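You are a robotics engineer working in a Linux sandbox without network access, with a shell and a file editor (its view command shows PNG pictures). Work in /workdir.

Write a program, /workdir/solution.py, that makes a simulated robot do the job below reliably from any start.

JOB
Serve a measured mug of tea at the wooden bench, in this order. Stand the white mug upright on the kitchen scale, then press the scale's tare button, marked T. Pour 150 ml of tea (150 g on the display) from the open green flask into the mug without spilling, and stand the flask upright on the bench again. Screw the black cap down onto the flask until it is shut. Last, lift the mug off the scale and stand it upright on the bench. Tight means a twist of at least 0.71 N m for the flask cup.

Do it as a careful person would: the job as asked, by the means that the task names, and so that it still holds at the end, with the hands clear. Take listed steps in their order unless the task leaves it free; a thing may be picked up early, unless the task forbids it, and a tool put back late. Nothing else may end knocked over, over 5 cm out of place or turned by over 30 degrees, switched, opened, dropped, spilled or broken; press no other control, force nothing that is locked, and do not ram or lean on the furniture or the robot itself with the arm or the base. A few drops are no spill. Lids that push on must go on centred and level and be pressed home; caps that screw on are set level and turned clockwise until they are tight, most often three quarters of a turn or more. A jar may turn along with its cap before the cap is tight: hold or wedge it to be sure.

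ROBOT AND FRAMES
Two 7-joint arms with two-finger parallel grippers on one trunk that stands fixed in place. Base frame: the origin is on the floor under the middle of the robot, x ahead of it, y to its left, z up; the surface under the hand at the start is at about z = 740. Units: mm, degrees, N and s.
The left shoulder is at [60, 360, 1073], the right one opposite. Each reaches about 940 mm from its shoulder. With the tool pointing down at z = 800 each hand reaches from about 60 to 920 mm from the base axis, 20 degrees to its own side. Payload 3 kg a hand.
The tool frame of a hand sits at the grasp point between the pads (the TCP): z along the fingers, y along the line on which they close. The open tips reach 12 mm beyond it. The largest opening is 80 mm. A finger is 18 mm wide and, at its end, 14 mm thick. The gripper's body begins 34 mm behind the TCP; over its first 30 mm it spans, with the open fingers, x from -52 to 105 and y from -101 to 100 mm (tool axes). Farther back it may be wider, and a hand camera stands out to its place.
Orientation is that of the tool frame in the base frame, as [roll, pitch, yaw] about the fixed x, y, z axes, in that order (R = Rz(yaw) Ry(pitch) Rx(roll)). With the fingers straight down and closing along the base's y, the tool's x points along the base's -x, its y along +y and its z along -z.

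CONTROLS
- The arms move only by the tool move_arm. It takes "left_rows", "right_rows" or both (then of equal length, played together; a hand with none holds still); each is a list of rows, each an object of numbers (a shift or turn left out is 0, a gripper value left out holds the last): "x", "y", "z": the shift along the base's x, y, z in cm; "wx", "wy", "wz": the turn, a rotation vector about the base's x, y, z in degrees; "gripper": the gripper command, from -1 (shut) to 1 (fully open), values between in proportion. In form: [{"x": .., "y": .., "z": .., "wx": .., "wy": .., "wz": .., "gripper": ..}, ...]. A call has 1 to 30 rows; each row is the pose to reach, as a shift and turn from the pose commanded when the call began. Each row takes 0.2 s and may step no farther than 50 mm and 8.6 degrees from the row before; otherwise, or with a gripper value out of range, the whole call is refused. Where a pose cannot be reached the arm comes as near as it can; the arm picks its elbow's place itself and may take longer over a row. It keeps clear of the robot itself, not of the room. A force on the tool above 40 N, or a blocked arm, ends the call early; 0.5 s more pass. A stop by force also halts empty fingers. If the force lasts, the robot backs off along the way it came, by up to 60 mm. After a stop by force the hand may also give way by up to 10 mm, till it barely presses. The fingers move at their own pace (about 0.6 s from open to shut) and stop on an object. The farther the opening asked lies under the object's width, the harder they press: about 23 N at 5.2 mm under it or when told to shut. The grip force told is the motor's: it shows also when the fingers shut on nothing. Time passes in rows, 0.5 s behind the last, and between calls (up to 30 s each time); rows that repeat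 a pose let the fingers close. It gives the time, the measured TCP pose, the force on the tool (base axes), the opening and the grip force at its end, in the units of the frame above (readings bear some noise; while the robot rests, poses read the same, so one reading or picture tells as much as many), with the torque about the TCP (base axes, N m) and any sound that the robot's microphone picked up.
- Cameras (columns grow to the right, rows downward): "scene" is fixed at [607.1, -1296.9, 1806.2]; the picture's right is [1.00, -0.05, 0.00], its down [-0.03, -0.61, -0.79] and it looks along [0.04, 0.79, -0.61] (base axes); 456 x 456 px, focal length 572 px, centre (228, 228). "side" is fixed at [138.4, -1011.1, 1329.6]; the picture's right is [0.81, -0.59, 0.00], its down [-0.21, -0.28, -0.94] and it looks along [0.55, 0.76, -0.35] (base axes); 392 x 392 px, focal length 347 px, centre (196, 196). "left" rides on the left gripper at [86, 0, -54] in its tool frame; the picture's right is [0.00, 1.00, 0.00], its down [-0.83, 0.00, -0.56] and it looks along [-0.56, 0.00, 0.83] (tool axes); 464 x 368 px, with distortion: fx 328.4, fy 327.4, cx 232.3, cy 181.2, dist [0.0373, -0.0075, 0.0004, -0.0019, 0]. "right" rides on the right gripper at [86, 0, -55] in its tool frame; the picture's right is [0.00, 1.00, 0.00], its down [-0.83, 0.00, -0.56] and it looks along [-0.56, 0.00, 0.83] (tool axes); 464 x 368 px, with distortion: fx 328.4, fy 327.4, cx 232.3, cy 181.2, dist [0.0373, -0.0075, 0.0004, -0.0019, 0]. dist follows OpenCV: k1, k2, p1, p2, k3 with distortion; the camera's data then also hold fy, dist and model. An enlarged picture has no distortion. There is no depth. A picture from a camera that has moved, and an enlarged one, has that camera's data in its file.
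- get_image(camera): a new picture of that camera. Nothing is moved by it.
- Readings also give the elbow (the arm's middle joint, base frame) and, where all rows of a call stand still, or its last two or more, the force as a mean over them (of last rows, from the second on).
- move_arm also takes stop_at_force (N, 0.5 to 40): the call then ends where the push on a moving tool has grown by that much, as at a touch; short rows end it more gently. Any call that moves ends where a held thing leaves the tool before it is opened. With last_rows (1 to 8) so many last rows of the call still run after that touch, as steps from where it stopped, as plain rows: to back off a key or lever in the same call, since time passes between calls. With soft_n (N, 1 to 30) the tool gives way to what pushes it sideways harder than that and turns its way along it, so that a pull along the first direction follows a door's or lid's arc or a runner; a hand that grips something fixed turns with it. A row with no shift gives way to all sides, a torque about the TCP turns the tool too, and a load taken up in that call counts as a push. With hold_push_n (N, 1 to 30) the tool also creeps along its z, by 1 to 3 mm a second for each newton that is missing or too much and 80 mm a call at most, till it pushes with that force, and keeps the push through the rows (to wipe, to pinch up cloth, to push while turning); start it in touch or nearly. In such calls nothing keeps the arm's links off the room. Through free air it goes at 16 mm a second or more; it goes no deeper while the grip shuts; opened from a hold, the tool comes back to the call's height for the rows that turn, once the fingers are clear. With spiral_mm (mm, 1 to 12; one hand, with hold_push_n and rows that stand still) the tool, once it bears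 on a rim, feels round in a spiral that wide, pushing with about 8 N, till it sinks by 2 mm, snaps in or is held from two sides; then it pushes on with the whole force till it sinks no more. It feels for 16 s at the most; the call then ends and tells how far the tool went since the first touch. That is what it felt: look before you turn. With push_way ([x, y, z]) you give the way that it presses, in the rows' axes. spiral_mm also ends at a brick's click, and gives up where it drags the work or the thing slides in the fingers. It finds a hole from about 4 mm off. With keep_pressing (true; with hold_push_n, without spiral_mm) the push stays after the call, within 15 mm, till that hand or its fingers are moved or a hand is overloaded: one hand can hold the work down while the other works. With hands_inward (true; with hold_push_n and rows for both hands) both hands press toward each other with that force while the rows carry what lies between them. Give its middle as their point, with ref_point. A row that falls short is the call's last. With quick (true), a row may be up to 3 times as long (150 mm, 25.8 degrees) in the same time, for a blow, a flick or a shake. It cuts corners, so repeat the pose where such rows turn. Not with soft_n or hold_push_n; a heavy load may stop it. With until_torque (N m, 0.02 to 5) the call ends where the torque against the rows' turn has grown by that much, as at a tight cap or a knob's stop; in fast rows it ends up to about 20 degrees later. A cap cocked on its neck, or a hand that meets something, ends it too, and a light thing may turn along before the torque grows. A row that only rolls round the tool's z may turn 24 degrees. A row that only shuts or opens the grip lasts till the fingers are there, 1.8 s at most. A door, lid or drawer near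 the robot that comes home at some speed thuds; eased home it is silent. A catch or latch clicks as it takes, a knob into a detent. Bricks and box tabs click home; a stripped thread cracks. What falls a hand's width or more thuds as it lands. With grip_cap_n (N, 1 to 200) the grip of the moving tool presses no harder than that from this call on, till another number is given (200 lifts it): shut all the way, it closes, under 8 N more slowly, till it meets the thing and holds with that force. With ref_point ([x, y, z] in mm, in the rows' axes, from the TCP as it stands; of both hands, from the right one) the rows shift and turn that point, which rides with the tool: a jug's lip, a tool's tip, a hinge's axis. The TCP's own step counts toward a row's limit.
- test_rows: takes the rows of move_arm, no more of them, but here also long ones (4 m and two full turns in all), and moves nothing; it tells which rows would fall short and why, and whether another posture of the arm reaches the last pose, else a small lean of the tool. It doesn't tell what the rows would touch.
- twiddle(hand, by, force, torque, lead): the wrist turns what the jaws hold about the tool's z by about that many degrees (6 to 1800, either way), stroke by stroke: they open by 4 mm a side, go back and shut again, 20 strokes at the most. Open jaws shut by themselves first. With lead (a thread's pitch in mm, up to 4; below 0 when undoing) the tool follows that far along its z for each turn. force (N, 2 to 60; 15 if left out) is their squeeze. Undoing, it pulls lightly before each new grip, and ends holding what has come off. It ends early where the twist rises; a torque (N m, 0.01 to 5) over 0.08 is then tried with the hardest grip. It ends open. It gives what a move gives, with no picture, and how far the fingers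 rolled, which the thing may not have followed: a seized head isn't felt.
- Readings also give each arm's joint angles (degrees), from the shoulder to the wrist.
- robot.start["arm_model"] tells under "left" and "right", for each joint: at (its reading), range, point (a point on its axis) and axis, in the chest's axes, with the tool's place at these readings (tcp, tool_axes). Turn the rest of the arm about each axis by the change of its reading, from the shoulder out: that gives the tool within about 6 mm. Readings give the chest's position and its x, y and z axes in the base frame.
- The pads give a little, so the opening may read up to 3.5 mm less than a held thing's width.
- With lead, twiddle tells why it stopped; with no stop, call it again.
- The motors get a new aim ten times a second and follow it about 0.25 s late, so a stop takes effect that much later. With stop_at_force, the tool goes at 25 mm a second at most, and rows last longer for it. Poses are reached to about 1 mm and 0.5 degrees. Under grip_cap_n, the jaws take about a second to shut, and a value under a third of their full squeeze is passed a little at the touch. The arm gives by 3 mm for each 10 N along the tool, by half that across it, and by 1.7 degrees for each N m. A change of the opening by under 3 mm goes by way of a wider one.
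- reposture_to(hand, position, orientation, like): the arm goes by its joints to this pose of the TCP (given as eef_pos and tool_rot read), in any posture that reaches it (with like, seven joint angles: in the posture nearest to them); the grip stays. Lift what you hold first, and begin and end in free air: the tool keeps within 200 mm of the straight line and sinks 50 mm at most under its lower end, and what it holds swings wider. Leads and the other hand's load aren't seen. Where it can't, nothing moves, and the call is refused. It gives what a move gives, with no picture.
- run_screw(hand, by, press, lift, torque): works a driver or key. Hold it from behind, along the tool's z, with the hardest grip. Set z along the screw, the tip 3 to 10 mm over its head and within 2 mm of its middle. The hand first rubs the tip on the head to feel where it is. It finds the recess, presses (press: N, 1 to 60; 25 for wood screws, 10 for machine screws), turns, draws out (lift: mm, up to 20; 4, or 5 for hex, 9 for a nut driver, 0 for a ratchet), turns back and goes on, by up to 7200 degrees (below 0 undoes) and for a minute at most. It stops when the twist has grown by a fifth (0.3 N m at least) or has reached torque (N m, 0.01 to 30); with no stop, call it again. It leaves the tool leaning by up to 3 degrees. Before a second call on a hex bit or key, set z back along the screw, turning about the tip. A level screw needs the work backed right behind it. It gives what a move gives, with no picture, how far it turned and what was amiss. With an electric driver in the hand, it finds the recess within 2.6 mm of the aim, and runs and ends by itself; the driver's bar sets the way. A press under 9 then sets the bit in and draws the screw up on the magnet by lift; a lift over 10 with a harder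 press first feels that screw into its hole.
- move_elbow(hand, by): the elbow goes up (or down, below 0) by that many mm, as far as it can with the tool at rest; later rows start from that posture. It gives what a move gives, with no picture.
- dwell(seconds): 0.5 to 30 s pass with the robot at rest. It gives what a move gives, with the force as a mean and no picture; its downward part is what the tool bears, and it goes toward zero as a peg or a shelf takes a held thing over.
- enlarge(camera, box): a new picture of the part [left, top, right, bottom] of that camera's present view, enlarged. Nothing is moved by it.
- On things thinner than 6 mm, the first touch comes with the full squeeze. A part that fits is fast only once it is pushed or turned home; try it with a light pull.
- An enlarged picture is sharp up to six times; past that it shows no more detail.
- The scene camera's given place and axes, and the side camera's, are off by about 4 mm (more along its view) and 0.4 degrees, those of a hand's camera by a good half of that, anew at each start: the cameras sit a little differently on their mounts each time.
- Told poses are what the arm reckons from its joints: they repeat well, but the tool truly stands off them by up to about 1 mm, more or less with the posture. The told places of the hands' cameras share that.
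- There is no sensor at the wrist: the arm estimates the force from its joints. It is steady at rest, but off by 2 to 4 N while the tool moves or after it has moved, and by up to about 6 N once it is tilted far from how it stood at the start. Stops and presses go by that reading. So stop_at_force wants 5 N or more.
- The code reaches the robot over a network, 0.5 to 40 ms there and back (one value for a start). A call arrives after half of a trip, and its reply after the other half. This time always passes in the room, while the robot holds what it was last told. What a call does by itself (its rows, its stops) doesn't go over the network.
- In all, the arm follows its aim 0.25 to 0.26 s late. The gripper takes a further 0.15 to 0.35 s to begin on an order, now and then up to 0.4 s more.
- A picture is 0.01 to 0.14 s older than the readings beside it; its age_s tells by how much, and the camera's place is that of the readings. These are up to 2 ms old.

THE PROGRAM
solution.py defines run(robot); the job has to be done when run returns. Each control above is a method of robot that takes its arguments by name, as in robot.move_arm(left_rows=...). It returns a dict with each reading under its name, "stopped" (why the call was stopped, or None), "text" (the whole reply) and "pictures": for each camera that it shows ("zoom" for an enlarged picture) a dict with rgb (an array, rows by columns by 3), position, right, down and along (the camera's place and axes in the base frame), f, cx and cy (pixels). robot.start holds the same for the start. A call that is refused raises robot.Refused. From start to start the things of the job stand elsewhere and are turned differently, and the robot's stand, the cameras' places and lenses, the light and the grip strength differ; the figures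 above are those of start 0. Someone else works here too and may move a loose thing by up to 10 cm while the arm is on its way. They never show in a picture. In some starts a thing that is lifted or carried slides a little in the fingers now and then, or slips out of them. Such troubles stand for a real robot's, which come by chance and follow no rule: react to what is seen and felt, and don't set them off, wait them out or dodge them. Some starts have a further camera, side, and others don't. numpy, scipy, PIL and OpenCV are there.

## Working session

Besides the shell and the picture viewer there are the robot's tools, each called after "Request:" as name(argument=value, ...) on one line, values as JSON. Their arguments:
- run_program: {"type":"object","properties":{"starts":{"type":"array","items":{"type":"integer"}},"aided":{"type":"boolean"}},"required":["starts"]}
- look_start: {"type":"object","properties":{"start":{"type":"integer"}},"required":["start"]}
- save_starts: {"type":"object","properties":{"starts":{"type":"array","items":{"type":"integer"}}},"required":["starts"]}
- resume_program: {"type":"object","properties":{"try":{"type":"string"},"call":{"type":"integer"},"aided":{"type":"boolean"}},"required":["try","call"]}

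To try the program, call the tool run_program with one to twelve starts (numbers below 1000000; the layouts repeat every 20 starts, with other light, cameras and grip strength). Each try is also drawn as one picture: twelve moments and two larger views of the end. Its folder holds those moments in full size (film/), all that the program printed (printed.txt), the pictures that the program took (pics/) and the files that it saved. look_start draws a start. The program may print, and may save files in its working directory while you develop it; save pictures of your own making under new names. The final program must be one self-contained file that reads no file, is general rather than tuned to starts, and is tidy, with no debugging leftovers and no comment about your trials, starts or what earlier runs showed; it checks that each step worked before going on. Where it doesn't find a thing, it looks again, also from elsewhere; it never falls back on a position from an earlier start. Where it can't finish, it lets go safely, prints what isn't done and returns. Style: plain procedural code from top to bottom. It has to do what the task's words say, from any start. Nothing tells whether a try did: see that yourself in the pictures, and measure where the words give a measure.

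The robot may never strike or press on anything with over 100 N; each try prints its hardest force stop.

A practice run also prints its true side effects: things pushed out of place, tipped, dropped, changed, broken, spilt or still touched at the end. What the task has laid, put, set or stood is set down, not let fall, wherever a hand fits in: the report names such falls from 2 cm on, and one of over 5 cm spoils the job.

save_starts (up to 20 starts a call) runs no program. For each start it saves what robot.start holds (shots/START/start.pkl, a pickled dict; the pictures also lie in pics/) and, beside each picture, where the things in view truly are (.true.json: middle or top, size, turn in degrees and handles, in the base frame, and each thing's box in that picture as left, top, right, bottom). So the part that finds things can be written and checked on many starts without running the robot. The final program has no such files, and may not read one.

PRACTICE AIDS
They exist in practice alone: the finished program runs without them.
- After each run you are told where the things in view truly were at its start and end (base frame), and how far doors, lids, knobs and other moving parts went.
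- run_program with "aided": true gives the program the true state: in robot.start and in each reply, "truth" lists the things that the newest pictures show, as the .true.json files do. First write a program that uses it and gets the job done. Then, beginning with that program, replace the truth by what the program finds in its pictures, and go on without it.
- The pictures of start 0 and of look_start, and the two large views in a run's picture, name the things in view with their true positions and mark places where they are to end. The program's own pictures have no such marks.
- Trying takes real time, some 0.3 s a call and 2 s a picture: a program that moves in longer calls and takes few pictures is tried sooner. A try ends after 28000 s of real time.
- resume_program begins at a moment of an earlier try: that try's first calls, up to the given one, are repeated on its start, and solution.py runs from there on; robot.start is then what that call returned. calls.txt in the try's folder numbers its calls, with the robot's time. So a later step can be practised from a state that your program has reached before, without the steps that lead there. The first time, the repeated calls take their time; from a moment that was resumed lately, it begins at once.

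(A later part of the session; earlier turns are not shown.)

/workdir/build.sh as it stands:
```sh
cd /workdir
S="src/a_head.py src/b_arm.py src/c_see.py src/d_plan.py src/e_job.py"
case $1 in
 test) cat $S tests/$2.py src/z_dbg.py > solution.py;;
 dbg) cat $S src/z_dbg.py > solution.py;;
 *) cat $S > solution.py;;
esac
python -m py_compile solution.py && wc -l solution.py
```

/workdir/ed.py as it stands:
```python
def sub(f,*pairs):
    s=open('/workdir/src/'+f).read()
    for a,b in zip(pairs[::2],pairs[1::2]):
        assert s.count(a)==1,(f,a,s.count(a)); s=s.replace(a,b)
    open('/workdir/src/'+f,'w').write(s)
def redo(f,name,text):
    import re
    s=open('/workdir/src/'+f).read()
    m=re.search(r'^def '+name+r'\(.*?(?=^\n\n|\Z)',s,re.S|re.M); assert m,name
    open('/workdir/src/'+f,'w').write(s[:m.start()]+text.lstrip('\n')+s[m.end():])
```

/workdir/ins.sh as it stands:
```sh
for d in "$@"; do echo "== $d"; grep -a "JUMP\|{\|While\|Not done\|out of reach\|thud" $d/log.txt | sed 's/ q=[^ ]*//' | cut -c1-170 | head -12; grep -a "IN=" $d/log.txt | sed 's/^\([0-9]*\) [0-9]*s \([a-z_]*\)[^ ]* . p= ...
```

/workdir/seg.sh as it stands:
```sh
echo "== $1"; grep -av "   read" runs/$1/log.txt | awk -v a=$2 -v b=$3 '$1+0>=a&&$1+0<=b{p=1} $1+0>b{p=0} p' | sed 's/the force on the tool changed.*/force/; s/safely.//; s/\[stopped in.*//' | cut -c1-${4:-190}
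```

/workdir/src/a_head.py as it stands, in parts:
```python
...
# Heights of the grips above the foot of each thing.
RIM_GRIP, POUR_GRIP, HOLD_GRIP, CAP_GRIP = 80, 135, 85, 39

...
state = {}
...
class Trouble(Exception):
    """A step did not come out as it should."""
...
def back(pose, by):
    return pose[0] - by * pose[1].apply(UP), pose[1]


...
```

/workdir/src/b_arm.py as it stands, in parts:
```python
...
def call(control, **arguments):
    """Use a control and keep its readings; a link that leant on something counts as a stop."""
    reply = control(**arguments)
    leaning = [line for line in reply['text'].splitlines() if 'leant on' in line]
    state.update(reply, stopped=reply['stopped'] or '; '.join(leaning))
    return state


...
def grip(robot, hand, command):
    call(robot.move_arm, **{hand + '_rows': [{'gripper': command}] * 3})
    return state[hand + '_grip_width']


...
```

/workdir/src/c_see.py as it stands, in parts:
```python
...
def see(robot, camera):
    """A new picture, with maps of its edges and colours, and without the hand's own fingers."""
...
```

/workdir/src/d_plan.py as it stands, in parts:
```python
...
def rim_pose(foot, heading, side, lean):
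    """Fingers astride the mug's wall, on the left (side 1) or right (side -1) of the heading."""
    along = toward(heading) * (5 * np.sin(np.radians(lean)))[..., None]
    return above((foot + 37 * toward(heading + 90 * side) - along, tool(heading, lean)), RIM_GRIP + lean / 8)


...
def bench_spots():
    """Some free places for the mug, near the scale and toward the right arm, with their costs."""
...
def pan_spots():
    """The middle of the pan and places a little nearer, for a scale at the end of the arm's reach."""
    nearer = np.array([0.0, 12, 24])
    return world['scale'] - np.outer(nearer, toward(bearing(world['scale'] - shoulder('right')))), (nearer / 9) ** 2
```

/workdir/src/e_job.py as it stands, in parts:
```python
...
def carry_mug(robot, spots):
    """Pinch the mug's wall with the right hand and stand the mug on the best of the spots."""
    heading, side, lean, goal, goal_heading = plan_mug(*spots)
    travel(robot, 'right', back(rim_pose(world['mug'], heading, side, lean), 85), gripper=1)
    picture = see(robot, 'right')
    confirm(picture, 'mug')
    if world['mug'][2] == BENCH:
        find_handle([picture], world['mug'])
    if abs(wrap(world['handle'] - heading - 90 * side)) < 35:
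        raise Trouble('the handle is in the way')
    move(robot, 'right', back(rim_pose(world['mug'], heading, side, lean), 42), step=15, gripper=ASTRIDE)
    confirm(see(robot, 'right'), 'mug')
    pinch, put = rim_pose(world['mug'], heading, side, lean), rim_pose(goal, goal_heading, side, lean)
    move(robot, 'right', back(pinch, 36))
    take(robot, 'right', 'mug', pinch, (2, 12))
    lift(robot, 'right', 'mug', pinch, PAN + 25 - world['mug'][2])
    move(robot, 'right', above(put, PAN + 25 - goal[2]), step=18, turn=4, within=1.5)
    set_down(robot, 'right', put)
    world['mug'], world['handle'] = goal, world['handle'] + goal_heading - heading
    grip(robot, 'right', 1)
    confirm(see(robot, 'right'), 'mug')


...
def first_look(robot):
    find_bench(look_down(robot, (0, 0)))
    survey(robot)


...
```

```bash
cd /workdir; sh ins.sh runs/017_*; sh seg.sh 017_start41 10 31 150; sh seg.sh 017_start47 10 52 150; grep -a -B3 -A6 "left the tool" runs/017_start36/log.txt | cut -c1-150 | head -14
```

```text
== runs/017_start34
PRINT While 4 no room or reach to take the cap
PRINT While 10 no room or reach to take the cap
PRINT While 4 no room or reach to take the cap
PRINT While 10 no room or reach to take the cap
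PRINT While 200 no room or reach to take the cap

== runs/017_start36
PRINT While 10 the left hand was stopped: stopped in row 7 (left hand): the held thing left the tool; the commanded pose is now the measured one
| 0,-0,6#17(t0,z808) | -1,-0,6#18(t0,z829) | -0,0,5#34(t0,z779) | -1,0,6#46(t0,z809) | -0,1,6#47(t0,z829) -3,0,37#50(t0,z810) -3,1,41#51(t0,z828) | -3,1,40#63(t0,z812) | -0,-0,6#76(t0,z809) | -0,-0,7#77(t0,z829) | 0,0,5#93(t0,z779) | 0,0,6#104(t0,z810) | -0,0,5#105(t0,z829) -16,-24,63#115(t0,z836) | -17,-23,133#116(t0,z906) -16,14,51#117(t0,z824) 
== runs/017_start40
| -1,-0,5#16(t0,z809) | -0,1,5#17(t0,z829) | 0,0,3#33(t0,z778) | 0,1,25#45(t0,z809) | -0,-0,25#46(t0,z830) | -0,-0,26#62(t0,z799) | 0,-0,6#74(t0,z809) | -0,0,6#75(t0,z829) | 0,-0,4#91(t0,z778) | -0,0,6#105(t1,z808) | 0,1,7#106(t1,z830) | 0,-0,6#122(t0,z779) | -1,0,6#133(t0,z808) | 0,0,6#134(t0,z829) | 0,0,6#150(t0,z779) 
== runs/017_start41
PRINT While 4 the left hand was stopped: stopped in row 7 (left hand): the held thing left the tool; the commanded pose is now the measured one
| -1,0,6#18(t0,z809) | -1,0,6#19(t0,z828) -4,-21,62#29(t0,z835) | -4,-21,133#30(t0,z906) -1,21,50#31(t0,z823) 
== runs/017_start45
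PRINT While 4 no room or reach to take the cap
PRINT While 10 no room or reach to take the cap
PRINT While 4 no room or reach to take the cap
PRINT While 10 no room or reach to take the cap
PRINT While 200 no room or reach to take the cap

== runs/017_start47
PRINT While 4 the left hand was stopped: stopped in row 4 (left hand): the held thing left the tool; the commanded pose is now the measured one
PRINT While 10 the left hand was stopped: stopped in row 8 (left hand): the held thing left the tool; the commanded pose is now the measured one
| 0,0,36#16(t0,z809) | -1,0,41#17(t0,z814) | -2,-0,41#18(t0,z884) | 1,-0,6#39(t1,z809) | 0,-0,6#40(t0,z830) -12,40,76#49(t0,z849) | -13,40,146#50(t0,z919) -12,39,91#51(t0,z864) -12,39,51#52(t0,z824) 
== 017_start41
10 12s take_cap/move l p=669,300,829 F=-0,1,2 w=79.9 q=5,31,1,113,-0,35,1
11 13s take_cap/move l p=669,300,830 F=-0,0,1 w=79.9 q=5,31,0,113,-1,36,1
12 pic left take_cap
   MEASURE cap s=0.65 [669.2 300.3 740. ] e=[-0.8  0.3  0. ]
13 14s take_cap/move l p=669,301,824 F=-1,-0,1 w=79.9 q=5,32,1,113,-0,35,0
14 15s take_cap/move l p=669,300,823 F=-2,-0,2 w=79.9 q=5,32,1,113,-0,35,1
15 16s take_cap/move l p=669,300,824 F=-1,1,1 w=79.9 q=5,32,0,113,-1,35,1
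16 18s take_cap/take l p=668,300,779 F=-2,0,1 w=79.9 q=5,37,0,112,-1,31,1
17 21s take_cap/take/grip l p=669,301,779 F=-2,-0,2 w=73.3 q=5,37,1,112,-1,30,0
18 22s take_cap/lift/move l p=669,300,809 F=-2,-1,0 w=73.3 q=5,34,0,113,-1,33,1 IN=-1,0,6 tilt=0
PRINT FORCE 4 4.5 73.3
19 24s move l p=670,361,828 F=-2,0,1 w=73.3 q=-0,31,0,114,0,36,-6 IN=-1,0,6 tilt=0
20 26s move l p=669,300,850 F=-1,0,1 w=73.3 q=4,29,1,114,-1,37,0 IN=-1,0,7 tilt=0
21 28s move l p=669,360,828 F=-3,0,3 w=73.3 q=0,31,-0,114,-0,35,-5 IN=-1,0,6 tilt=0
22 30s move l p=669,301,809 F=-2,0,1 w=73.3 q=5,34,1,113,-1,33,1 IN=-2,-0,6 tilt=0
23 33s move l p=670,360,830 F=-1,-0,0 w=73.3 q=0,31,0,114,-1,36,-5 IN=-1,1,6 tilt=1
24 35s move l p=669,300,849 F=-3,0,2 w=73.3 q=4,29,1,114,-1,37,1 IN=-1,-0,6 tilt=0
25 37s move l p=669,360,829 F=-1,-0,2 w=73.3 q=-0,31,0,114,-0,35,-5 IN=-1,0,6 tilt=0
26 39s move l p=669,301,809 F=-1,0,3 w=73.3 q=5,34,1,113,-1,34,1 IN=-1,0,6 tilt=0
27 41s move l p=669,360,829 F=-1,-0,2 w=73.3 q=-0,31,0,114,-0,36,-6 IN=-1,0,6 tilt=0
28 43s move l p=670,300,848 F=-1,-0,1 w=73.3 q=5,29,1,114,-1,38,1 IN=-2,0,7 tilt=0
29 45s move l p=669,342,835 F=-1,-0,0 w=59.2 q=1,30,0,114,-1,35,-3 IN=-4,-21,62 tilt=0 [stopped: stopped in row 7 (left hand): the held thing left the
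PRINT While 4 the left hand was stopped: stopped in row 7 (left hand): the held thing left the tool; the commanded pose is now the measured one
30 47s clear_hands l p=669,342,906 F=-1,-1,2 w=32.6 q=1,22,0,114,-0,43,-3 IN=-4,-21,133 tilt=0
31 49s clear_hands/travel/move l p=669,300,823 F=-1,1,2 w=0.0 q=5,32,1,113,-1,35,1 IN=-1,21,50 tilt=0
== 017_start47
10 13s take_cap/move l p=619,350,830 F=1,-0,2 w=79.9 q=-3,24,4,125,-3,30,2
11 13s take_cap/move l p=621,351,829 F=-1,0,2 w=79.9 q=-2,25,3,125,-3,30,2
12 pic left take_cap
   MEASURE cap s=0.65 [619.9 350.4 740. ] e=[-0.1  0.4  0. ]
13 14s take_cap/move l p=620,350,824 F=-0,-1,1 w=79.9 q=-3,25,4,125,-2,30,2
14 17s take_cap/take l p=620,351,780 F=-1,0,3 w=79.9 q=-2,31,3,124,-4,25,3
15 19s take_cap/take/grip l p=620,350,780 F=-0,-0,3 w=73.7 q=-2,31,3,124,-4,25,3
16 20s take_cap/lift/move l p=620,350,809 F=-1,-1,-0 w=74.5 q=-2,27,3,125,-3,28,2 IN=0,0,36 tilt=0
PRINT FORCE 4 0.1 74.5
17 21s move l p=620,365,814 F=-1,-1,4 w=67.5 q=-4,27,3,124,-3,29,0 IN=-1,0,41 tilt=0 [stopped: stopped in row 4 (left hand): the held thing left the t
PRINT While 4 the left hand was stopped: stopped in row 4 (left hand): the held thing left the tool; the commanded pose is now the measured one
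18 23s clear_hands l p=619,364,884 F=-0,0,-1 w=67.2 q=-4,18,4,125,-2,37,-0 IN=-2,-0,41 tilt=0
19 24s clear_hands/travel/move l p=620,351,824 F=-1,-1,0 w=67.2 q=-3,26,3,125,-3,30,2 IN=-2,0,41 tilt=0
20 26s clear_hands/set_down l p=620,351,814 F=1,-1,1 w=67.2 q=-3,27,3,124,-3,29,2 IN=-2,-1,41 tilt=0 [stopped: stopped in row 4 (left hand): force
21 27s clear_hands/set_down l p=621,351,813 F=-0,0,3 w=67.2 q=-2,27,3,124,-3,29,2 IN=-1,0,40 tilt=0 [stopped: stopped in row 2 (left hand): force
22 28s clear_hands/set_down/let_go/grip l p=621,351,813 F=0,-1,2 w=79.9 q=-2,27,3,124,-3,29,2 IN=-1,0,40 tilt=0
23 30s clear_hands/set_down/let_go l p=620,350,893 F=-1,-1,-1 w=79.9 q=-3,17,4,125,-2,38,1
24 33s clear_hands/park/travel/move l p=565,200,1226 F=-0,0,-1 w=79.9 q=6,6,11,86,3,103,17
25 34s clear_hands/park/travel/move r p=565,-261,1226 F=1,-0,1 w=79.9 q=10,3,0,90,3,103,10
26 pic left 
27 pic left survey/look_down
28 pic right survey/look_down
   FIND cap s=0.59 [622. 352. 740.] e=1
29 35s  l p=565,200,1226 F=-0,-0,-0 w=79.9 q=6,6,11,86,3,103,17
30 38s take_cap/travel/move l p=623,351,877 F=-1,-1,2 w=79.9 q=-2,19,3,124,-2,36,1
31 pic left take_cap
   MEASURE cap s=0.65 [622.8 350.8 740. ] e=[ 0.8 -0.2  0. ]
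32 40s take_cap/move l p=623,352,830 F=0,-1,3 w=79.9 q=-2,25,3,125,-2,30,2
33 40s take_cap/move l p=622,350,829 F=-1,-0,1 w=79.9 q=-2,25,3,125,-2,30,2
34 41s take_cap/move l p=623,351,830 F=-0,0,0 w=79.9 q=-2,25,3,124,-2,31,1
35 pic left take_cap
   MEASURE cap s=0.65 [622.4 350.7 740. ] e=[ 0.4 -0.3  0. ]
36 42s take_cap/move l p=622,350,824 F=0,0,2 w=79.9 q=-2,26,3,124,-3,30,2
37 44s take_cap/take l p=623,351,779 F=-2,-1,2 w=79.9 q=-1,32,2,123,-3,25,2
38 46s take_cap/take/grip l p=622,352,779 F=0,-1,1 w=71.8 q=-2,32,2,123,-3,26,2
39 48s take_cap/lift/move l p=622,350,809 F=0,-1,-1 w=71.8 q=-2,28,2,124,-3,28,2 IN=1,-0,6 tilt=1
PRINT FORCE 10 9.7 71.8
40 50s move l p=623,410,830 F=0,-2,-2 w=71.8 q=-7,25,2,124,-1,31,-5 IN=0,-0,6 tilt=0
41 52s move l p=622,351,849 F=-2,1,-1 w=71.8 q=-2,22,3,125,-2,32,2 IN=0,-0,6 tilt=1
42 54s move l p=623,410,829 F=-1,-2,1 w=71.8 q=-7,25,2,124,-1,31,-5 IN=1,0,7 tilt=0
43 56s move l p=622,350,810 F=-0,1,-1 w=71.8 q=-1,28,2,124,-3,28,2 IN=1,-0,7 tilt=1
44 59s move l p=623,412,829 F=-1,-2,1 w=71.8 q=-7,25,2,124,-2,31,-5 IN=1,0,6 tilt=0
45 62s move l p=623,351,848 F=-1,-1,-0 w=71.8 q=-2,23,3,124,-2,33,2 IN=1,-1,7 tilt=0
46 64s move l p=622,411,830 F=-1,-1,0 w=71.8 q=-7,25,2,124,-2,30,-5 IN=0,0,6 tilt=1
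47 66s move l p=622,351,808 F=1,1,-1 w=71.8 q=-2,28,2,124,-2,29,2 IN=1,-0,6 tilt=0
48 68s move l p=622,410,830 F=-0,-2,-0 w=71.8 q=-7,25,2,124,-1,30,-5 IN=1,-0,6 tilt=1
49 71s move l p=623,350,849 F=-0,0,-1 w=53.7 q=-2,22,3,125,-2,33,2 IN=-12,40,76 tilt=0 [stopped: stopped in row 8 (left hand): the held thing left the
PRINT While 10 the left hand was stopped: stopped in row 8 (left hand): the held thing left the tool; the commanded pose is now the measured one
50 73s clear_hands l p=622,351,919 F=0,-1,-1 w=26.7 q=-2,14,3,124,-1,42,1 IN=-13,40,146 tilt=0
51 74s clear_hands/travel l p=623,350,864 F=-0,-0,2 w=0.0 q=-2,21,3,124,-2,35,2 IN=-12,39,91 tilt=0
52 75s clear_hands/travel/move l p=622,351,824 F=1,-0,1 w=0.0 q=-2,26,2,124,-2,30,1 IN=-12,39,51 tilt=0
112 190s move l p=572,353,809 F=1,1,-0 w=73.4 q=0,22,0,135,-1,23,0 IN=0,-0,5 tilt=0
113 192s move l p=573,413,829 F=1,-2,-3 w=73.4 q=-5,19,-0,134,0,26,-7 IN=-0,0,5 tilt=0
114 194s move l p=572,353,849 F=1,1,-2 w=73.4 q=-0,16,1,135,-1,29,0 IN=0,-0,5 tilt=0
115 196s move l p=573,391,836 F=0,2,1 w=59.2 q=-3,18,-0,134,0,28,-4 IN=-16,-24,63 tilt=0 [stopped: stopped in row 7 (left hand): the held thing left t
PRINT While 10 the left hand was stopped: stopped in row 7 (left hand): the held thing left the tool; the commanded pose is now the measured one
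116 197s clear_hands l p=573,390,906 F=2,0,-1 w=32.3 q=-3,9,-0,134,0,37,-4 IN=-17,-23,133 tilt=0
117 199s clear_hands/travel/move l p=572,353,824 F=0,2,2 w=0.0 q=-0,20,1,135,-1,25,1 IN=-16,14,51 tilt=0
```

```bash
cd /workdir
python - <<'P'
from ed import *
sub('d_plan.py',"RIM_GRIP + lean / 8)","RIM_GRIP + lean / 2)")
sub('a_head.py',"CAP_GRIP = 80, 135","CAP_GRIP = 68, 135")
sub('e_job.py',"side, lean), 85), gripper=1)","side, lean), 95), gripper=1)","side, lean), 42), step=15","side, lean), 54), step=15","back(pinch, 36))","back(pinch, 48))")
P
cat > tests/mugpics.py <<'P'

def run(robot):
    state.update(robot.start)
    first_look(robot)
    global lift
    plain = lift; count = [0]
    def lift(robot, hand, name, pose, by):
        see(robot, 'right'); plain(robot, hand, name, pose, by); see(robot, 'right')
        count[0] += 1
        if count[0] >= 2:
            for extra in (3.5, 4.5, 5.5, 7):
                w = state['right_grip_width']
                call(robot.move_arm, right_rows=[{'gripper': (w + extra) / 40 - 1}] * 3); w1 = state['right_grip_width']
                grip(robot, 'right', -1); see(robot, 'right'); see(robot, 'left')
                print(extra, w, w1, state['right_grip_width'], TRUTH['mug'])
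                if TRUTH['mug']['tilt'] > 12 or state['right_grip_width'] < 2: raise Trouble('enough')
    try:
        carry_mug(robot, pan_spots()); carry_mug(robot, bench_spots())
    except Trouble as t: print(t)
P
sh build.sh test mugpics
```

```text
1156 solution.py
```

Request:
run_program(starts=[34,43,40,36], aided=true)

```text
start 34: the program ran to its end; ended at 68 s after 55 calls; force stops 0; side effects: none; picture: runs/018_start34/film.png
truly, at the start (base frame, mm): mug middle [513.0, -402.0, 787.0], turned 33.0 degrees; kitchen scale pan top [636.0, -100.0, 758.0], turned -90.0 degrees; kitchen scale tare button middle [532.0, -155.0, 759.0], slid to -0.0 (shut 0.0, open 2.0); vacuum flask middle [489.0, 259.0, 866.0], turned 133.0 degrees; side bench top [740.0, -50.0, 740.0], turned 90.0 degrees; flask cup middle [620.0, 250.0, 773.0], turned 90.0 degrees
truly, at the end (base frame, mm): mug middle [657.0, -315.0, 787.0], turned 23.0 degrees; kitchen scale pan top [636.0, -100.0, 758.0], turned -90.0 degrees; kitchen scale tare button middle [532.0, -155.0, 759.0], slid to -0.0 (shut 0.0, open 2.0); vacuum flask middle [489.0, 259.0, 866.0], turned 133.0 degrees; side bench top [740.0, -50.0, 740.0], turned 90.0 degrees; kitchen scale middle [618.0, -100.0, 749.0], turned -90.0 degrees
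truly, parts that move: kitchen scale tare button slides from 0 (shut) to 2 (open) mm: -0 at the start, -0 to -0 on the way, -0 at the end
3.5 5.5 9.0 5.5 {'name': 'mug', 'centre': [650.0, -90.0, 806.0], 'size': [116.0, 78.0, 95.0], 'yaw': 43.0, 'tilt': 0, 'foot_top_z': [758.0, 854.0], 'handles': [[690.0, -54.0, 813.0]]}
4.5 5.5 10.5 5.5 {'name': 'mug', 'centre': [650.0, -90.0, 806.0], 'size': [116.0, 78.0, 95.0], 'yaw': 43.0, 'tilt': 0, 'foot_top_z': [758.0, 853.0], 'handles': [[690.0, -54.0, 813.0]]}
5.5 5.5 11.3 5.5 {'name': 'mug', 'centre': [650.0, -90.0, 806.0], 'size': [116.0, 78.0, 95.0], 'yaw': 43.0, 'tilt': 0, 'foot_top_z': [758.0, 853.0], 'handles': [[689.0, -53.0, 814.0]]}
7 5.5 12.5 5.5 {'name': 'mug', 'centre': [650.0, -90.0, 806.0], 'size': [116.0, 78.0, 95.0], 'yaw': 43.0, 'tilt': 0, 'foot_top_z': [758.0, 853.0], 'handles': [[690.0, -54.0, 814.0]]}

start 43: the program ran to its end; ended at 46 s after 36 calls; force stops 0; side effects: none; picture: runs/018_start43/film.png
truly, at the start (base frame, mm): mug middle [793.0, -385.0, 787.0], turned -132.0 degrees; kitchen scale pan top [904.0, -100.0, 758.0], turned -90.0 degrees; kitchen scale tare button middle [800.0, -155.0, 759.0], slid to -0.0 (shut 0.0, open 2.0); vacuum flask middle [689.0, -26.0, 866.0], turned -163.0 degrees; side bench top [790.0, -50.0, 740.0], turned 90.0 degrees; flask cup middle [670.0, 250.0, 773.0], turned 90.0 degrees
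truly, at the end (base frame, mm): mug middle [900.0, -111.0, 805.0], turned -73.0 degrees; kitchen scale pan top [904.0, -100.0, 758.0], turned -90.0 degrees; kitchen scale tare button middle [800.0, -155.0, 759.0], slid to -0.0 (shut 0.0, open 2.0); vacuum flask middle [689.0, -26.0, 866.0], turned -163.0 degrees; side bench top [790.0, -50.0, 740.0], turned 90.0 degrees; kitchen scale middle [886.0, -100.0, 749.0], turned -90.0 degrees; flask cup middle [670.0, 250.0, 773.0], turned 90.0 degrees
truly, parts that move: kitchen scale tare button slides from 0 (shut) to 2 (open) mm: -0 at the start, -0 to -0 on the way, -0 at the end
3.5 5.7 9.6 0.0 {'name': 'mug', 'centre': [900.0, -111.0, 805.0], 'size': [116.0, 78.0, 95.0], 'yaw': -73.0, 'tilt': 0, 'foot_top_z': [758.0, 853.0], 'handles': [[916.0, -162.0, 813.0]]}
enough

start 40: the program ran to its end; ended at 69 s after 56 calls; force stops 0; side effects: none; picture: runs/018_start40/film.png
truly, at the start (base frame, mm): mug middle [518.0, -269.0, 787.0], turned -147.0 degrees; kitchen scale pan top [798.0, -2.0, 758.0], turned -90.0 degrees; kitchen scale tare button middle [694.0, -57.0, 759.0], slid to -0.0 (shut 0.0, open 2.0); vacuum flask middle [779.0, 238.0, 866.0], turned 141.0 degrees; side bench top [740.0, 0.0, 740.0], turned 90.0 degrees
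truly, at the end (base frame, mm): mug middle [742.0, -238.0, 787.0], turned 174.0 degrees; kitchen scale pan top [798.0, -2.0, 758.0], turned -90.0 degrees; kitchen scale tare button middle [694.0, -57.0, 759.0], slid to -0.0 (shut 0.0, open 2.0); vacuum flask middle [779.0, 238.0, 866.0], turned 141.0 degrees; side bench top [740.0, 0.0, 740.0], turned 90.0 degrees; kitchen scale middle [780.0, -2.0, 749.0], turned -90.0 degrees
truly, parts that move: kitchen scale tare button slides from 0 (shut) to 2 (open) mm: -0 at the start, -0 to -0 on the way, -0 at the end
3.5 4.6 9.2 5.0 {'name': 'mug', 'centre': [782.0, 4.0, 806.0], 'size': [116.0, 78.0, 95.0], 'yaw': 145.0, 'tilt': 1, 'foot_top_z': [757.0, 855.0], 'handles': [[738.0, 35.0, 813.0]]}
4.5 5.0 10.2 5.6 {'name': 'mug', 'centre': [780.0, 4.0, 806.0], 'size': [116.0, 78.0, 95.0], 'yaw': 149.0, 'tilt': 0, 'foot_top_z': [758.0, 853.0], 'handles': [[735.0, 31.0, 813.0]]}
5.5 5.6 11.6 5.6 {'name': 'mug', 'centre': [781.0, 4.0, 806.0], 'size': [116.0, 78.0, 95.0], 'yaw': 149.0, 'tilt': 0, 'foot_top_z': [758.0, 853.0], 'handles': [[735.0, 31.0, 813.0]]}
7 5.6 12.5 5.6 {'name': 'mug', 'centre': [781.0, 4.0, 805.0], 'size': [116.0, 78.0, 95.0], 'yaw': 149.0, 'tilt': 0, 'foot_top_z': [758.0, 853.0], 'handles': [[735.0, 31.0, 813.0]]}

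start 36: the program ran to its end; ended at 71 s after 57 calls; force stops 0; side effects: none; picture: runs/018_start36/film.png
truly, at the start (base frame, mm): mug middle [736.0, -316.0, 787.0], turned -61.0 degrees; kitchen scale pan top [686.0, 0.0, 758.0], turned -90.0 degrees; kitchen scale tare button middle [582.0, -55.0, 759.0], slid to -0.0 (shut 0.0, open 2.0); vacuum flask middle [466.0, 37.0, 866.0], turned 100.0 degrees; side bench top [690.0, 50.0, 740.0], turned 90.0 degrees; flask cup middle [570.0, 350.0, 773.0], turned 90.0 degrees
truly, at the end (base frame, mm): mug middle [737.0, -234.0, 787.0], turned 13.0 degrees; kitchen scale pan top [686.0, 0.0, 758.0], turned -90.0 degrees; kitchen scale tare button middle [582.0, -55.0, 759.0], slid to -0.0 (shut 0.0, open 2.0); vacuum flask middle [466.0, 37.0, 866.0], turned 100.0 degrees; side bench top [690.0, 50.0, 740.0], turned 90.0 degrees; kitchen scale middle [668.0, 0.0, 749.0], turned -90.0 degrees
truly, parts that move: kitchen scale tare button slides from 0 (shut) to 2 (open) mm: -0 at the start, -0 to -0 on the way, -0 at the end
3.5 4.4 7.1 4.4 {'name': 'mug', 'centre': [702.0, 4.0, 806.0], 'size': [116.0, 78.0, 95.0], 'yaw': -11.0, 'tilt': 1, 'foot_top_z': [758.0, 854.0], 'handles': [[755.0, -7.0, 814.0]]}
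4.5 4.4 8.8 4.1 {'name': 'mug', 'centre': [702.0, 4.0, 806.0], 'size': [116.0, 78.0, 95.0], 'yaw': -10.0, 'tilt': 1, 'foot_top_z': [757.0, 854.0], 'handles': [[755.0, -6.0, 813.0]]}
5.5 4.1 10.2 4.4 {'name': 'mug', 'centre': [703.0, 4.0, 806.0], 'size': [116.0, 78.0, 95.0], 'yaw': -9.0, 'tilt': 1, 'foot_top_z': [758.0, 854.0], 'handles': [[755.0, -4.0, 814.0]]}
7 4.4 11.6 4.8 {'name': 'mug', 'centre': [702.0, 5.0, 806.0], 'size': [116.0, 78.0, 95.0], 'yaw': -8.0, 'tilt': 0, 'foot_top_z': [758.0, 853.0], 'handles': [[756.0, -3.0, 813.0]]}
```

```bash
cd /workdir && ls && cat build.sh && wc -l src/*.py && cat src/a_head.py
```

```text
__pycache__
build.sh
c1.py
c2.py
cat2.py
data.py
digits.txt
disp.py
ed.py
flow.py
flow2.py
ins.sh
k1.py
k2.py
kin.py
lay.py
lg.sh
lib0.py
lib1.py
mont.py
ocr0.py
pics
pr.sh
prof.py
pt.py
runs
seg.sh
shots
sim.py
sim1.txt
solution.py
src
st1.py
st2.py
start0
summ.py
t1.py
t10.py
t11.py
t12.py
t2.py
t3.py
t4.py
t5.py
t6.py
t7.py
t8.py
t9.py
tests
v.py
vis0.py
cd /workdir
S="src/a_head.py src/b_arm.py src/c_see.py src/d_plan.py src/e_job.py"
case $1 in
 test) cat $S tests/$2.py src/z_dbg.py > solution.py;;
 dbg) cat $S src/z_dbg.py > solution.py;;
 *) cat $S > solution.py;;
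esac
python -m py_compile solution.py && wc -l solution.py
  168 src/a_head.py
  189 src/b_arm.py
   42 src/c_fake.py
  271 src/c_see.py
  133 src/d_plan.py
  312 src/e_job.py
   64 src/z_dbg.py
 1179 total
"""Serve a measured mug of tea: mug on the scale, tare, pour, cap the flask, mug on the bench.

The right hand carries the mug by its rim, presses the tare button, reads the display and steadies
the flask. The left hand pours and screws the cap on. Lengths are in mm, angles in degrees.
"""
import re

import cv2
import numpy as np
from scipy.spatial.transform import Rotation

UP = np.array([0.0, 0.0, 1.0])
BENCH = 740.0
PAN = BENCH + 18
PORTION, ENOUGH = 150, 145
TIGHT = 0.9
ASTRIDE = -0.1

# Round things as cones, with (radius, height) at the foot and at the top.
SHAPE = {'mug': ((38, 2), (40, 95)), 'flask': ((38, 2), (38, 190)), 'neck': ((27, 197), (27.3, 253)),
         'cap': ((37.3, 1), (34, 61))}
BORE = {'mug': 35.7, 'neck': 23}
HANDLE = np.array([[46, 0, 79], [56, 0, 81], [66, 0, 75], [72, 0, 62], [70, 0, 48], [62, 0, 35], [50, 0, 25]])
# Heights on the flask: its mouth, and the cap's lower edge when it is shut.
MOUTH, SHUT = 253, 199
# Places on the scale, from the middle of its pan, with the display toward -x.
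PLATE = np.array([-18.0, 0, 0])
PLATE_HALF = np.array([110.0, 85])
BUTTON = np.array([-104.0, -55, 3])
DISPLAY = np.array([-104.0, 0.5, 0.5])
DISPLAY_HALF = np.array([12.2, 30.5])
# Heights of the grips above the foot of each thing.
RIM_GRIP, POUR_GRIP, HOLD_GRIP, CAP_GRIP = 68, 135, 85, 39

HANDS = ('left', 'right')
OTHER = {'left': 'right', 'right': 'left'}
SIDE = {'left': 1, 'right': -1}
DOWN_POSTURE = np.array([5.0, -5, 5, 110, 0, 80, 10])
LEVEL_POSTURE = np.array([60.0, 10, -35, 130, -110, 65, -35])
# The gripper's body, camera and wrist as balls (x, y, z, radius) in the tool frame.
GRIPPER = np.array([[0, y, -64, 31] for y in (-72, -36, 0, 36, 72)]
                   + [[86, 0, -54, 28], [50, 0, -70, 22], [-32, 0, -58, 24]]
                   + [[0, y, -120, 46] for y in (-40, 0, 40)] + [[0, 0, -185, 54], [0, 0, -245, 50]], float)
# The forearm as balls (part of the way from wrist to elbow, inward offset, radius).
FOREARM = np.array([[0, 0, 56], [0, 75, 56], [0.18, 80, 48], [0.36, 55, 52], [0.55, 0, 62], [0.8, 0, 70], [1, 0, 80]])
# Edges of the white strip on an open finger, in the tool frame.
FINGER_EDGES = np.array([[[11.2, 48, 6.1], [11.2, 48, -5.4]], [[9.2, 47, -7.4], [-3.8, 47, -7.4]]])
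NO_LOAD = np.zeros((0, 4))
MUG_LOAD = np.array([[0, y, 30, 45] for y in (-45, 45)], float)
FLASK_LOAD = np.array([[x, 0, 5, 41] for x in (-102, -55, -10, 30)] + [[95, 0, 5, 30]], float)
CAP_LOAD = np.array([[0, 0, 8, 42]], float)

# The least likeness at which a thing counts as found from above; from near by, somewhat less will do.
SURE = {'flask': 0.28, 'neck': 0.4, 'scale': 0.6, 'mug': 0.6, 'cap': 0.46}
# The display's signs, as nine rows of six shades of ink.
SIGNS = {'0': '168861 594494 770077 860068 860068 860068 770077 495494 158851',
         '1': '148710 678810 417810 007810 007810 007810 007810 227822 888888',
         '2': '168861 694496 440078 000286 002882 038720 287100 794333 888888',
         '3': '168861 684596 330087 002484 008961 001387 430068 784487 278872',
         '4': '001870 006980 028680 064580 371580 741581 898998 222682 000481',
         '5': '588884 682221 670100 787861 785596 110078 320078 783496 278861',
         '6': '048861 395495 671011 864651 886596 870078 780068 495386 158862',
         '7': '899988 333387 000482 001860 005820 018600 039400 059200 068100',
         '8': '168861 683395 770186 484483 278871 771187 860078 782286 268862',
         '9': '168851 684495 870077 870078 695598 167568 120077 684594 178850',
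         'g': '278657 682288 860068 860058 871078 497678 034258 462176 168762'}

state = {}
world = {}
held = {}
mounts = {}


class Trouble(Exception):
    """A step did not come out as it should."""


# ---------------------------------------------------------------- geometry

def toward(angle):
    a = np.radians(angle)
    return np.stack([np.cos(a), np.sin(a), np.zeros_like(a)], -1)


def bearing(v):
    return np.degrees(np.arctan2(v[..., 1], v[..., 0]))


def wrap(angle):
    return (angle + 180) % 360 - 180


def apart(a, b):
    return np.linalg.norm((a - b)[..., :2], axis=-1)


def off_line(points, a, b):
    """Level distance from the points to the stretch between a and b."""
    way = (b - a) * [1, 1, 0]
    part = np.clip(((points - a) * way).sum(-1) / (way * way).sum(-1), 0, 1)
    return apart(points, a + part[..., None] * way)


def grid(*axes):
    return np.stack(np.meshgrid(*axes, indexing='ij'), -1).reshape(-1, len(axes)).astype(float)


def tool(heading, lean=0, roll=0):
    """Fingers leaning from straight down toward the heading; at roll 0 the camera is behind them."""
    angles = np.stack(np.broadcast_arrays(heading, 180 - np.asarray(lean), roll), -1)
    return Rotation.from_euler('ZYZ', angles, degrees=True)


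def level(heading, tip=0):
    """Fingers level with the camera on top, tipped to the right."""
    return tool(heading, 90, 180 + np.asarray(tip))


def back(pose, by):
    return pose[0] - by * pose[1].apply(UP), pose[1]


def above(pose, by):
    return pose[0] + np.multiply.outer(by, UP), pose[1]


def between(a, b, part):
    turn = (b[1] * a[1].inv()).as_rotvec()
    return a[0] + part * (b[0] - a[0]), Rotation.from_rotvec(part * turn) * a[1]


def view(target, heading, elevation, distance):
    """The tool pose from which a hand's camera looks straight at the target."""
    turn = tool(heading, 56 - np.asarray(elevation))
    ray = turn.apply([-0.56, 0, 0.83]) * np.asarray(distance)[..., None]
    return target - ray - turn.apply([86, 0, -54]), turn


def turned(points, angle):
    return points @ Rotation.from_euler('z', angle, degrees=True).as_matrix().T


def on_scale(place):
    return world['scale'] + turned(place, world['scale turn'])


def off_scale(spots):
    """Level distance from places to the scale's plate."""
    local = turned(spots - on_scale(PLATE), -world['scale turn'])
    return np.linalg.norm(np.maximum(abs(local[:, :2]) - PLATE_HALF, 0), axis=1)


def spot_room(spots, skip):
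    """Distance from places on the bench to its edges and to the other things."""
    low, high = world['bench']
    room = np.minimum(np.minimum(spots[:, :2] - low, high - spots[:, :2]).min(1), off_scale(spots))
    for x, y, radius, _ in posts(skip):
        room = np.minimum(room, apart(spots, np.array([x, y, 0])) - radius)
    return room


def posts(skip):
    """The things in the way, as upright cylinders (x, y, radius, top)."""
    parts = [('flask', world['flask'], 38, 195), ('flask', world['flask'], 28, MOUTH),
             ('cap', world['cap'], 37, 66), ('mug', world['mug'], 40, 95),
             ('handle', world['mug'] + 60 * toward(world['handle']), 17, 85)]
    return [(p[0], p[1], radius, p[2] + height) for name, p, radius, height in parts if name not in skip]
```

```bash
cd /workdir && cat src/b_arm.py
```

```text
# ---------------------------------------------------------------- planning

def chain(hand, joints):
    """Tool poses, joint points and joint axes for many sets of joint angles."""
    model = state['arm_model'][hand]
    turn = np.tile(np.array(state['chest axes']).T, (len(joints), 1, 1))
    shift = np.array(state['chest position'])
    points, axes = [], []
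    for angle, at, point, axis in zip(joints.T, model['at'], model['point'], model['axis']):
        points.append(turn @ point + shift)
        axes.append(turn @ axis)
        turn = turn @ Rotation.from_rotvec(np.outer(angle - at, axis), degrees=True).as_matrix()
        shift = points[-1] - turn @ point
    return turn @ model['tcp'] + shift, turn @ np.transpose(model['tool_axes']), np.stack(points, 1), np.stack(axes, 1)


def solve(hand, pose, joints, rounds):
    """Joint angles for many poses, by small steps from the given ones, and how far each falls short."""
    low, high = np.transpose(state['arm_model'][hand]['range'])
    for _ in range(rounds):
        tcp, turn, points, axes = chain(hand, joints)
        twist = (pose[1] * Rotation.from_matrix(turn).inv()).as_rotvec()
        error = np.hstack([(pose[0] - tcp) / 300, twist])
        jacobian = np.concatenate([np.cross(axes, tcp[:, None] - points) / 300, axes], 2).transpose(0, 2, 1)
        ease = -0.05 * ((2 * joints - low - high) / (high - low))[..., None] ** 7
        square = jacobian @ jacobian.transpose(0, 2, 1) + 1e-3 * np.eye(6)
        step = (ease + jacobian.transpose(0, 2, 1) @ np.linalg.solve(square, error[..., None] - jacobian @ ease))[..., 0]
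        step *= 0.35 / np.maximum(abs(step).max(1, keepdims=True), 0.35)
        joints = np.clip(joints + np.degrees(step), low, high)
    return joints, 300 * np.linalg.norm(error, axis=1)


def balls(hand, joints, gap=80, load=NO_LOAD):
    """Centres and radii of balls that fill the fingers, their load, the gripper and the forearm."""
    tcp, turn, points, axes = chain(hand, joints)
    fingers = [[0, s * (gap / 2 + r - 4), z, r] for s in (1, -1) for z, r in ((2, 11), (-20, 15))]
    local = np.vstack([fingers, load, GRIPPER])
    wrist, elbow, inward = points[:, 4:5], points[:, 3:4], -SIDE[hand] * axes[:, 5:6]
    forearm = wrist + FOREARM[:, :1] * (elbow - wrist) + FOREARM[:, 1:2] * inward
    centres = np.concatenate([tcp[:, None] + local[:, :3] @ turn.transpose(0, 2, 1), forearm], 1)
    return centres, np.r_[local[:, 3], FOREARM[:, 2]]


def strain(hand, route, joints, skip=(), gap=80, load=NO_LOAD, parts=1, alone=False):
    """How awkward each of many routes is, by its room and its joints' play, and the joints at its end."""
    count = max(len(np.atleast_2d(p)) for p, _ in route)
    joints = np.broadcast_to(joints, (count, 7))
    low, high = np.transpose(state['arm_model'][hand]['range'])
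    low[3] = 32
    others, other_radii = balls(OTHER[hand], joints_of(OTHER[hand])[None])
    poses = [between(a, b, (k + 1) / parts) for a, b in zip(route, route[1:]) for k in range(parts)]
    costs = []
    for pose in route[:1] + poses:
        before = joints
        joints, short = solve(hand, pose, joints, 6 if costs else 16)
        centres, radii = balls(hand, joints, gap, load)
        room = world['bench'][1][0] - centres[..., 0]
        loose = slice(4 + len(load), None)
        room[:, loose] = np.minimum(room[:, loose], centres[:, loose, 2] - PAN + 20)
        for x, y, radius, top in posts(skip):
            beside = np.maximum(apart(centres, np.array([x, y, 0])) - radius, 0)
            room = np.minimum(room, np.hypot(beside, np.maximum(centres[..., 2] - top, 0)))
        if not alone:
            gaps = np.linalg.norm(centres[:, :, None] - others[0], axis=3) - other_radii
            room = np.minimum(room, gaps.min(2) - 15)
        room = (room - radii).min(1)
        play = np.minimum(joints - low, high - joints).min(1)
        costs.append((np.maximum(40 - room, 0) / 10) ** 2 + 10 * np.maximum(8 - room, 0)
                     + (np.maximum(22 - play, 0) / 5) ** 2 + 20 * np.maximum(short - 2, 0)
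                     + (abs(joints - before).max(1) / 60) ** 2)
    return np.max(costs, 0) + 0.2 * np.mean(costs, 0), joints


def cheapest(cost, what):
    if not len(cost) or cost.min() > 100:
        raise Trouble('no room or reach to ' + what)
    return cost.argmin()


def shoulder(hand):
    return chain(hand, joints_of(hand)[None])[2][0, 0]


# ---------------------------------------------------------------- moving

def call(control, **arguments):
    """Use a control and keep its readings; a link that leant on something counts as a stop."""
    reply = control(**arguments)
    leaning = [line for line in reply['text'].splitlines() if 'leant on' in line]
    state.update(reply, stopped=reply['stopped'] or '; '.join(leaning))
    return state


def joints_of(hand):
    return np.array(state[hand + '_joint angles'], float)


def pose_of(hand):
    return np.array(state[hand + '_eef_pos'], float), Rotation.from_euler('xyz', state[hand + '_tool_rot'], degrees=True)


def glide(robot, hand, pose, step=35, turn=7, gripper=None, start=None, **options):
    """Go straight to the pose, at so many mm and degrees a row. Returns why it stopped, if it did."""
    while True:
        here, start = start or pose_of(hand), None
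        shift, twist = pose[0] - here[0], (pose[1] * here[1].inv()).as_rotvec(degrees=True)
        count = int(max(np.linalg.norm(shift) / step, np.linalg.norm(twist) / turn)) + 1
        rows = [dict(zip(('x', 'y', 'z', 'wx', 'wy', 'wz'), (np.r_[shift / 10, twist] * (k + 1) / count).tolist()))
                for k in range(min(count, 30))]
        if gripper is not None:
            rows[0]['gripper'] = gripper
        stopped = call(robot.move_arm, **{hand + '_rows': rows}, **options)['stopped']
        if stopped or count <= 30 or np.linalg.norm(pose_of(hand)[0] - here[0]) < 1:
            return stopped


def move(robot, hand, pose, within=6, **options):
    """A glide that has to arrive, with whatever the hand holds."""
    for _ in range(3):
        stopped = glide(robot, hand, pose, **options)
        if stopped or (hand in held and state[hand + '_grip_width'] < 2):
            raise Trouble('the %s hand was stopped: %s' % (hand, stopped or 'it lost its load'))
        miss = np.linalg.norm(pose_of(hand)[0] - pose[0])
        if miss < within:
            return
    if miss > 6:
        raise Trouble('the %s hand fell short by %.0f mm' % (hand, miss))


def travel(robot, hand, pose, load=NO_LOAD, skip=(), **options):
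    """Move to the pose, over whatever stands in the way."""
    here = pose_of(hand)
    height, rise, sink = grid(np.arange(min(here[0][2], pose[0][2]), 1260, 40), (0, 1), (0, 1)).T
    route = [here, above(here, rise * (height - here[0][2])), above(pose, sink * (height - pose[0][2])), pose]
    cost, _ = strain(hand, route, joints_of(hand), skip, state[hand + '_grip_width'], load, parts=6)
    length = sum(np.linalg.norm(b[0] - a[0], axis=-1) for a, b in zip(route, route[1:]))
    best = (cost + length / 300).argmin()
    for (places, turn), end in ((route[1], here), (route[2], pose)):
        if abs(places[best, 2] - end[0][2]) > 5:
            glide_on(robot, hand, (places[best], turn), **options)
    move(robot, hand, pose, **options)


def glide_on(robot, hand, pose, **options):
    """A glide to a point on the way, which need not be met exactly."""
    stopped = glide(robot, hand, pose, **options)
    if stopped:
        raise Trouble('the %s hand was stopped: %s' % (hand, stopped))


def grip(robot, hand, command):
    call(robot.move_arm, **{hand + '_rows': [{'gripper': command}] * 3})
    return state[hand + '_grip_width']


def lookout(hand, shift=(0, 0)):
    ahead = np.clip(world['bench'][1][0] - 330, 560, 680) if 'bench' in world else 680
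    return view(np.array([ahead + shift[0], 230 * SIDE[hand] - 30 + shift[1], BENCH]), 0, 72, 590)


def ready(hand):
    return np.array([640.0, 230 * SIDE[hand], 1150]), level(30 * SIDE[hand])


def is_level(hand):
    return pose_of(hand)[1].apply(UP)[2] > -0.3


def swing(robot, hand, pose, posture):
    """Change between the posture for pointing down and the one for level fingers."""
    like, _ = solve(hand, pose, posture[None], 30)
    reply = call(robot.reposture_to, hand=hand, position=pose[0].tolist(), like=like[0].tolist(),
                 orientation=(pose[1] * Rotation.from_rotvec([0, 2e-3, 0])).as_euler('xyz', degrees=True).tolist())
    if reply['stopped']:
        raise Trouble('the %s arm was stopped: %s' % (hand, reply['stopped']))


def park(robot, hand):
    """Bring an empty hand up to where its camera overlooks its half of the bench."""
    if is_level(hand):
        travel(robot, hand, ready(hand))
        swing(robot, hand, lookout(hand), DOWN_POSTURE)
        return
    place, turn = pose_of(hand)
    wound = joints_of(hand)[6]
    if abs(wound) > 100:
        move(robot, hand, (place + 30 * UP, turn * Rotation.from_euler('z', 0.7 * SIDE[hand] * wound, degrees=True)))
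    travel(robot, hand, lookout(hand), gripper=1)
```

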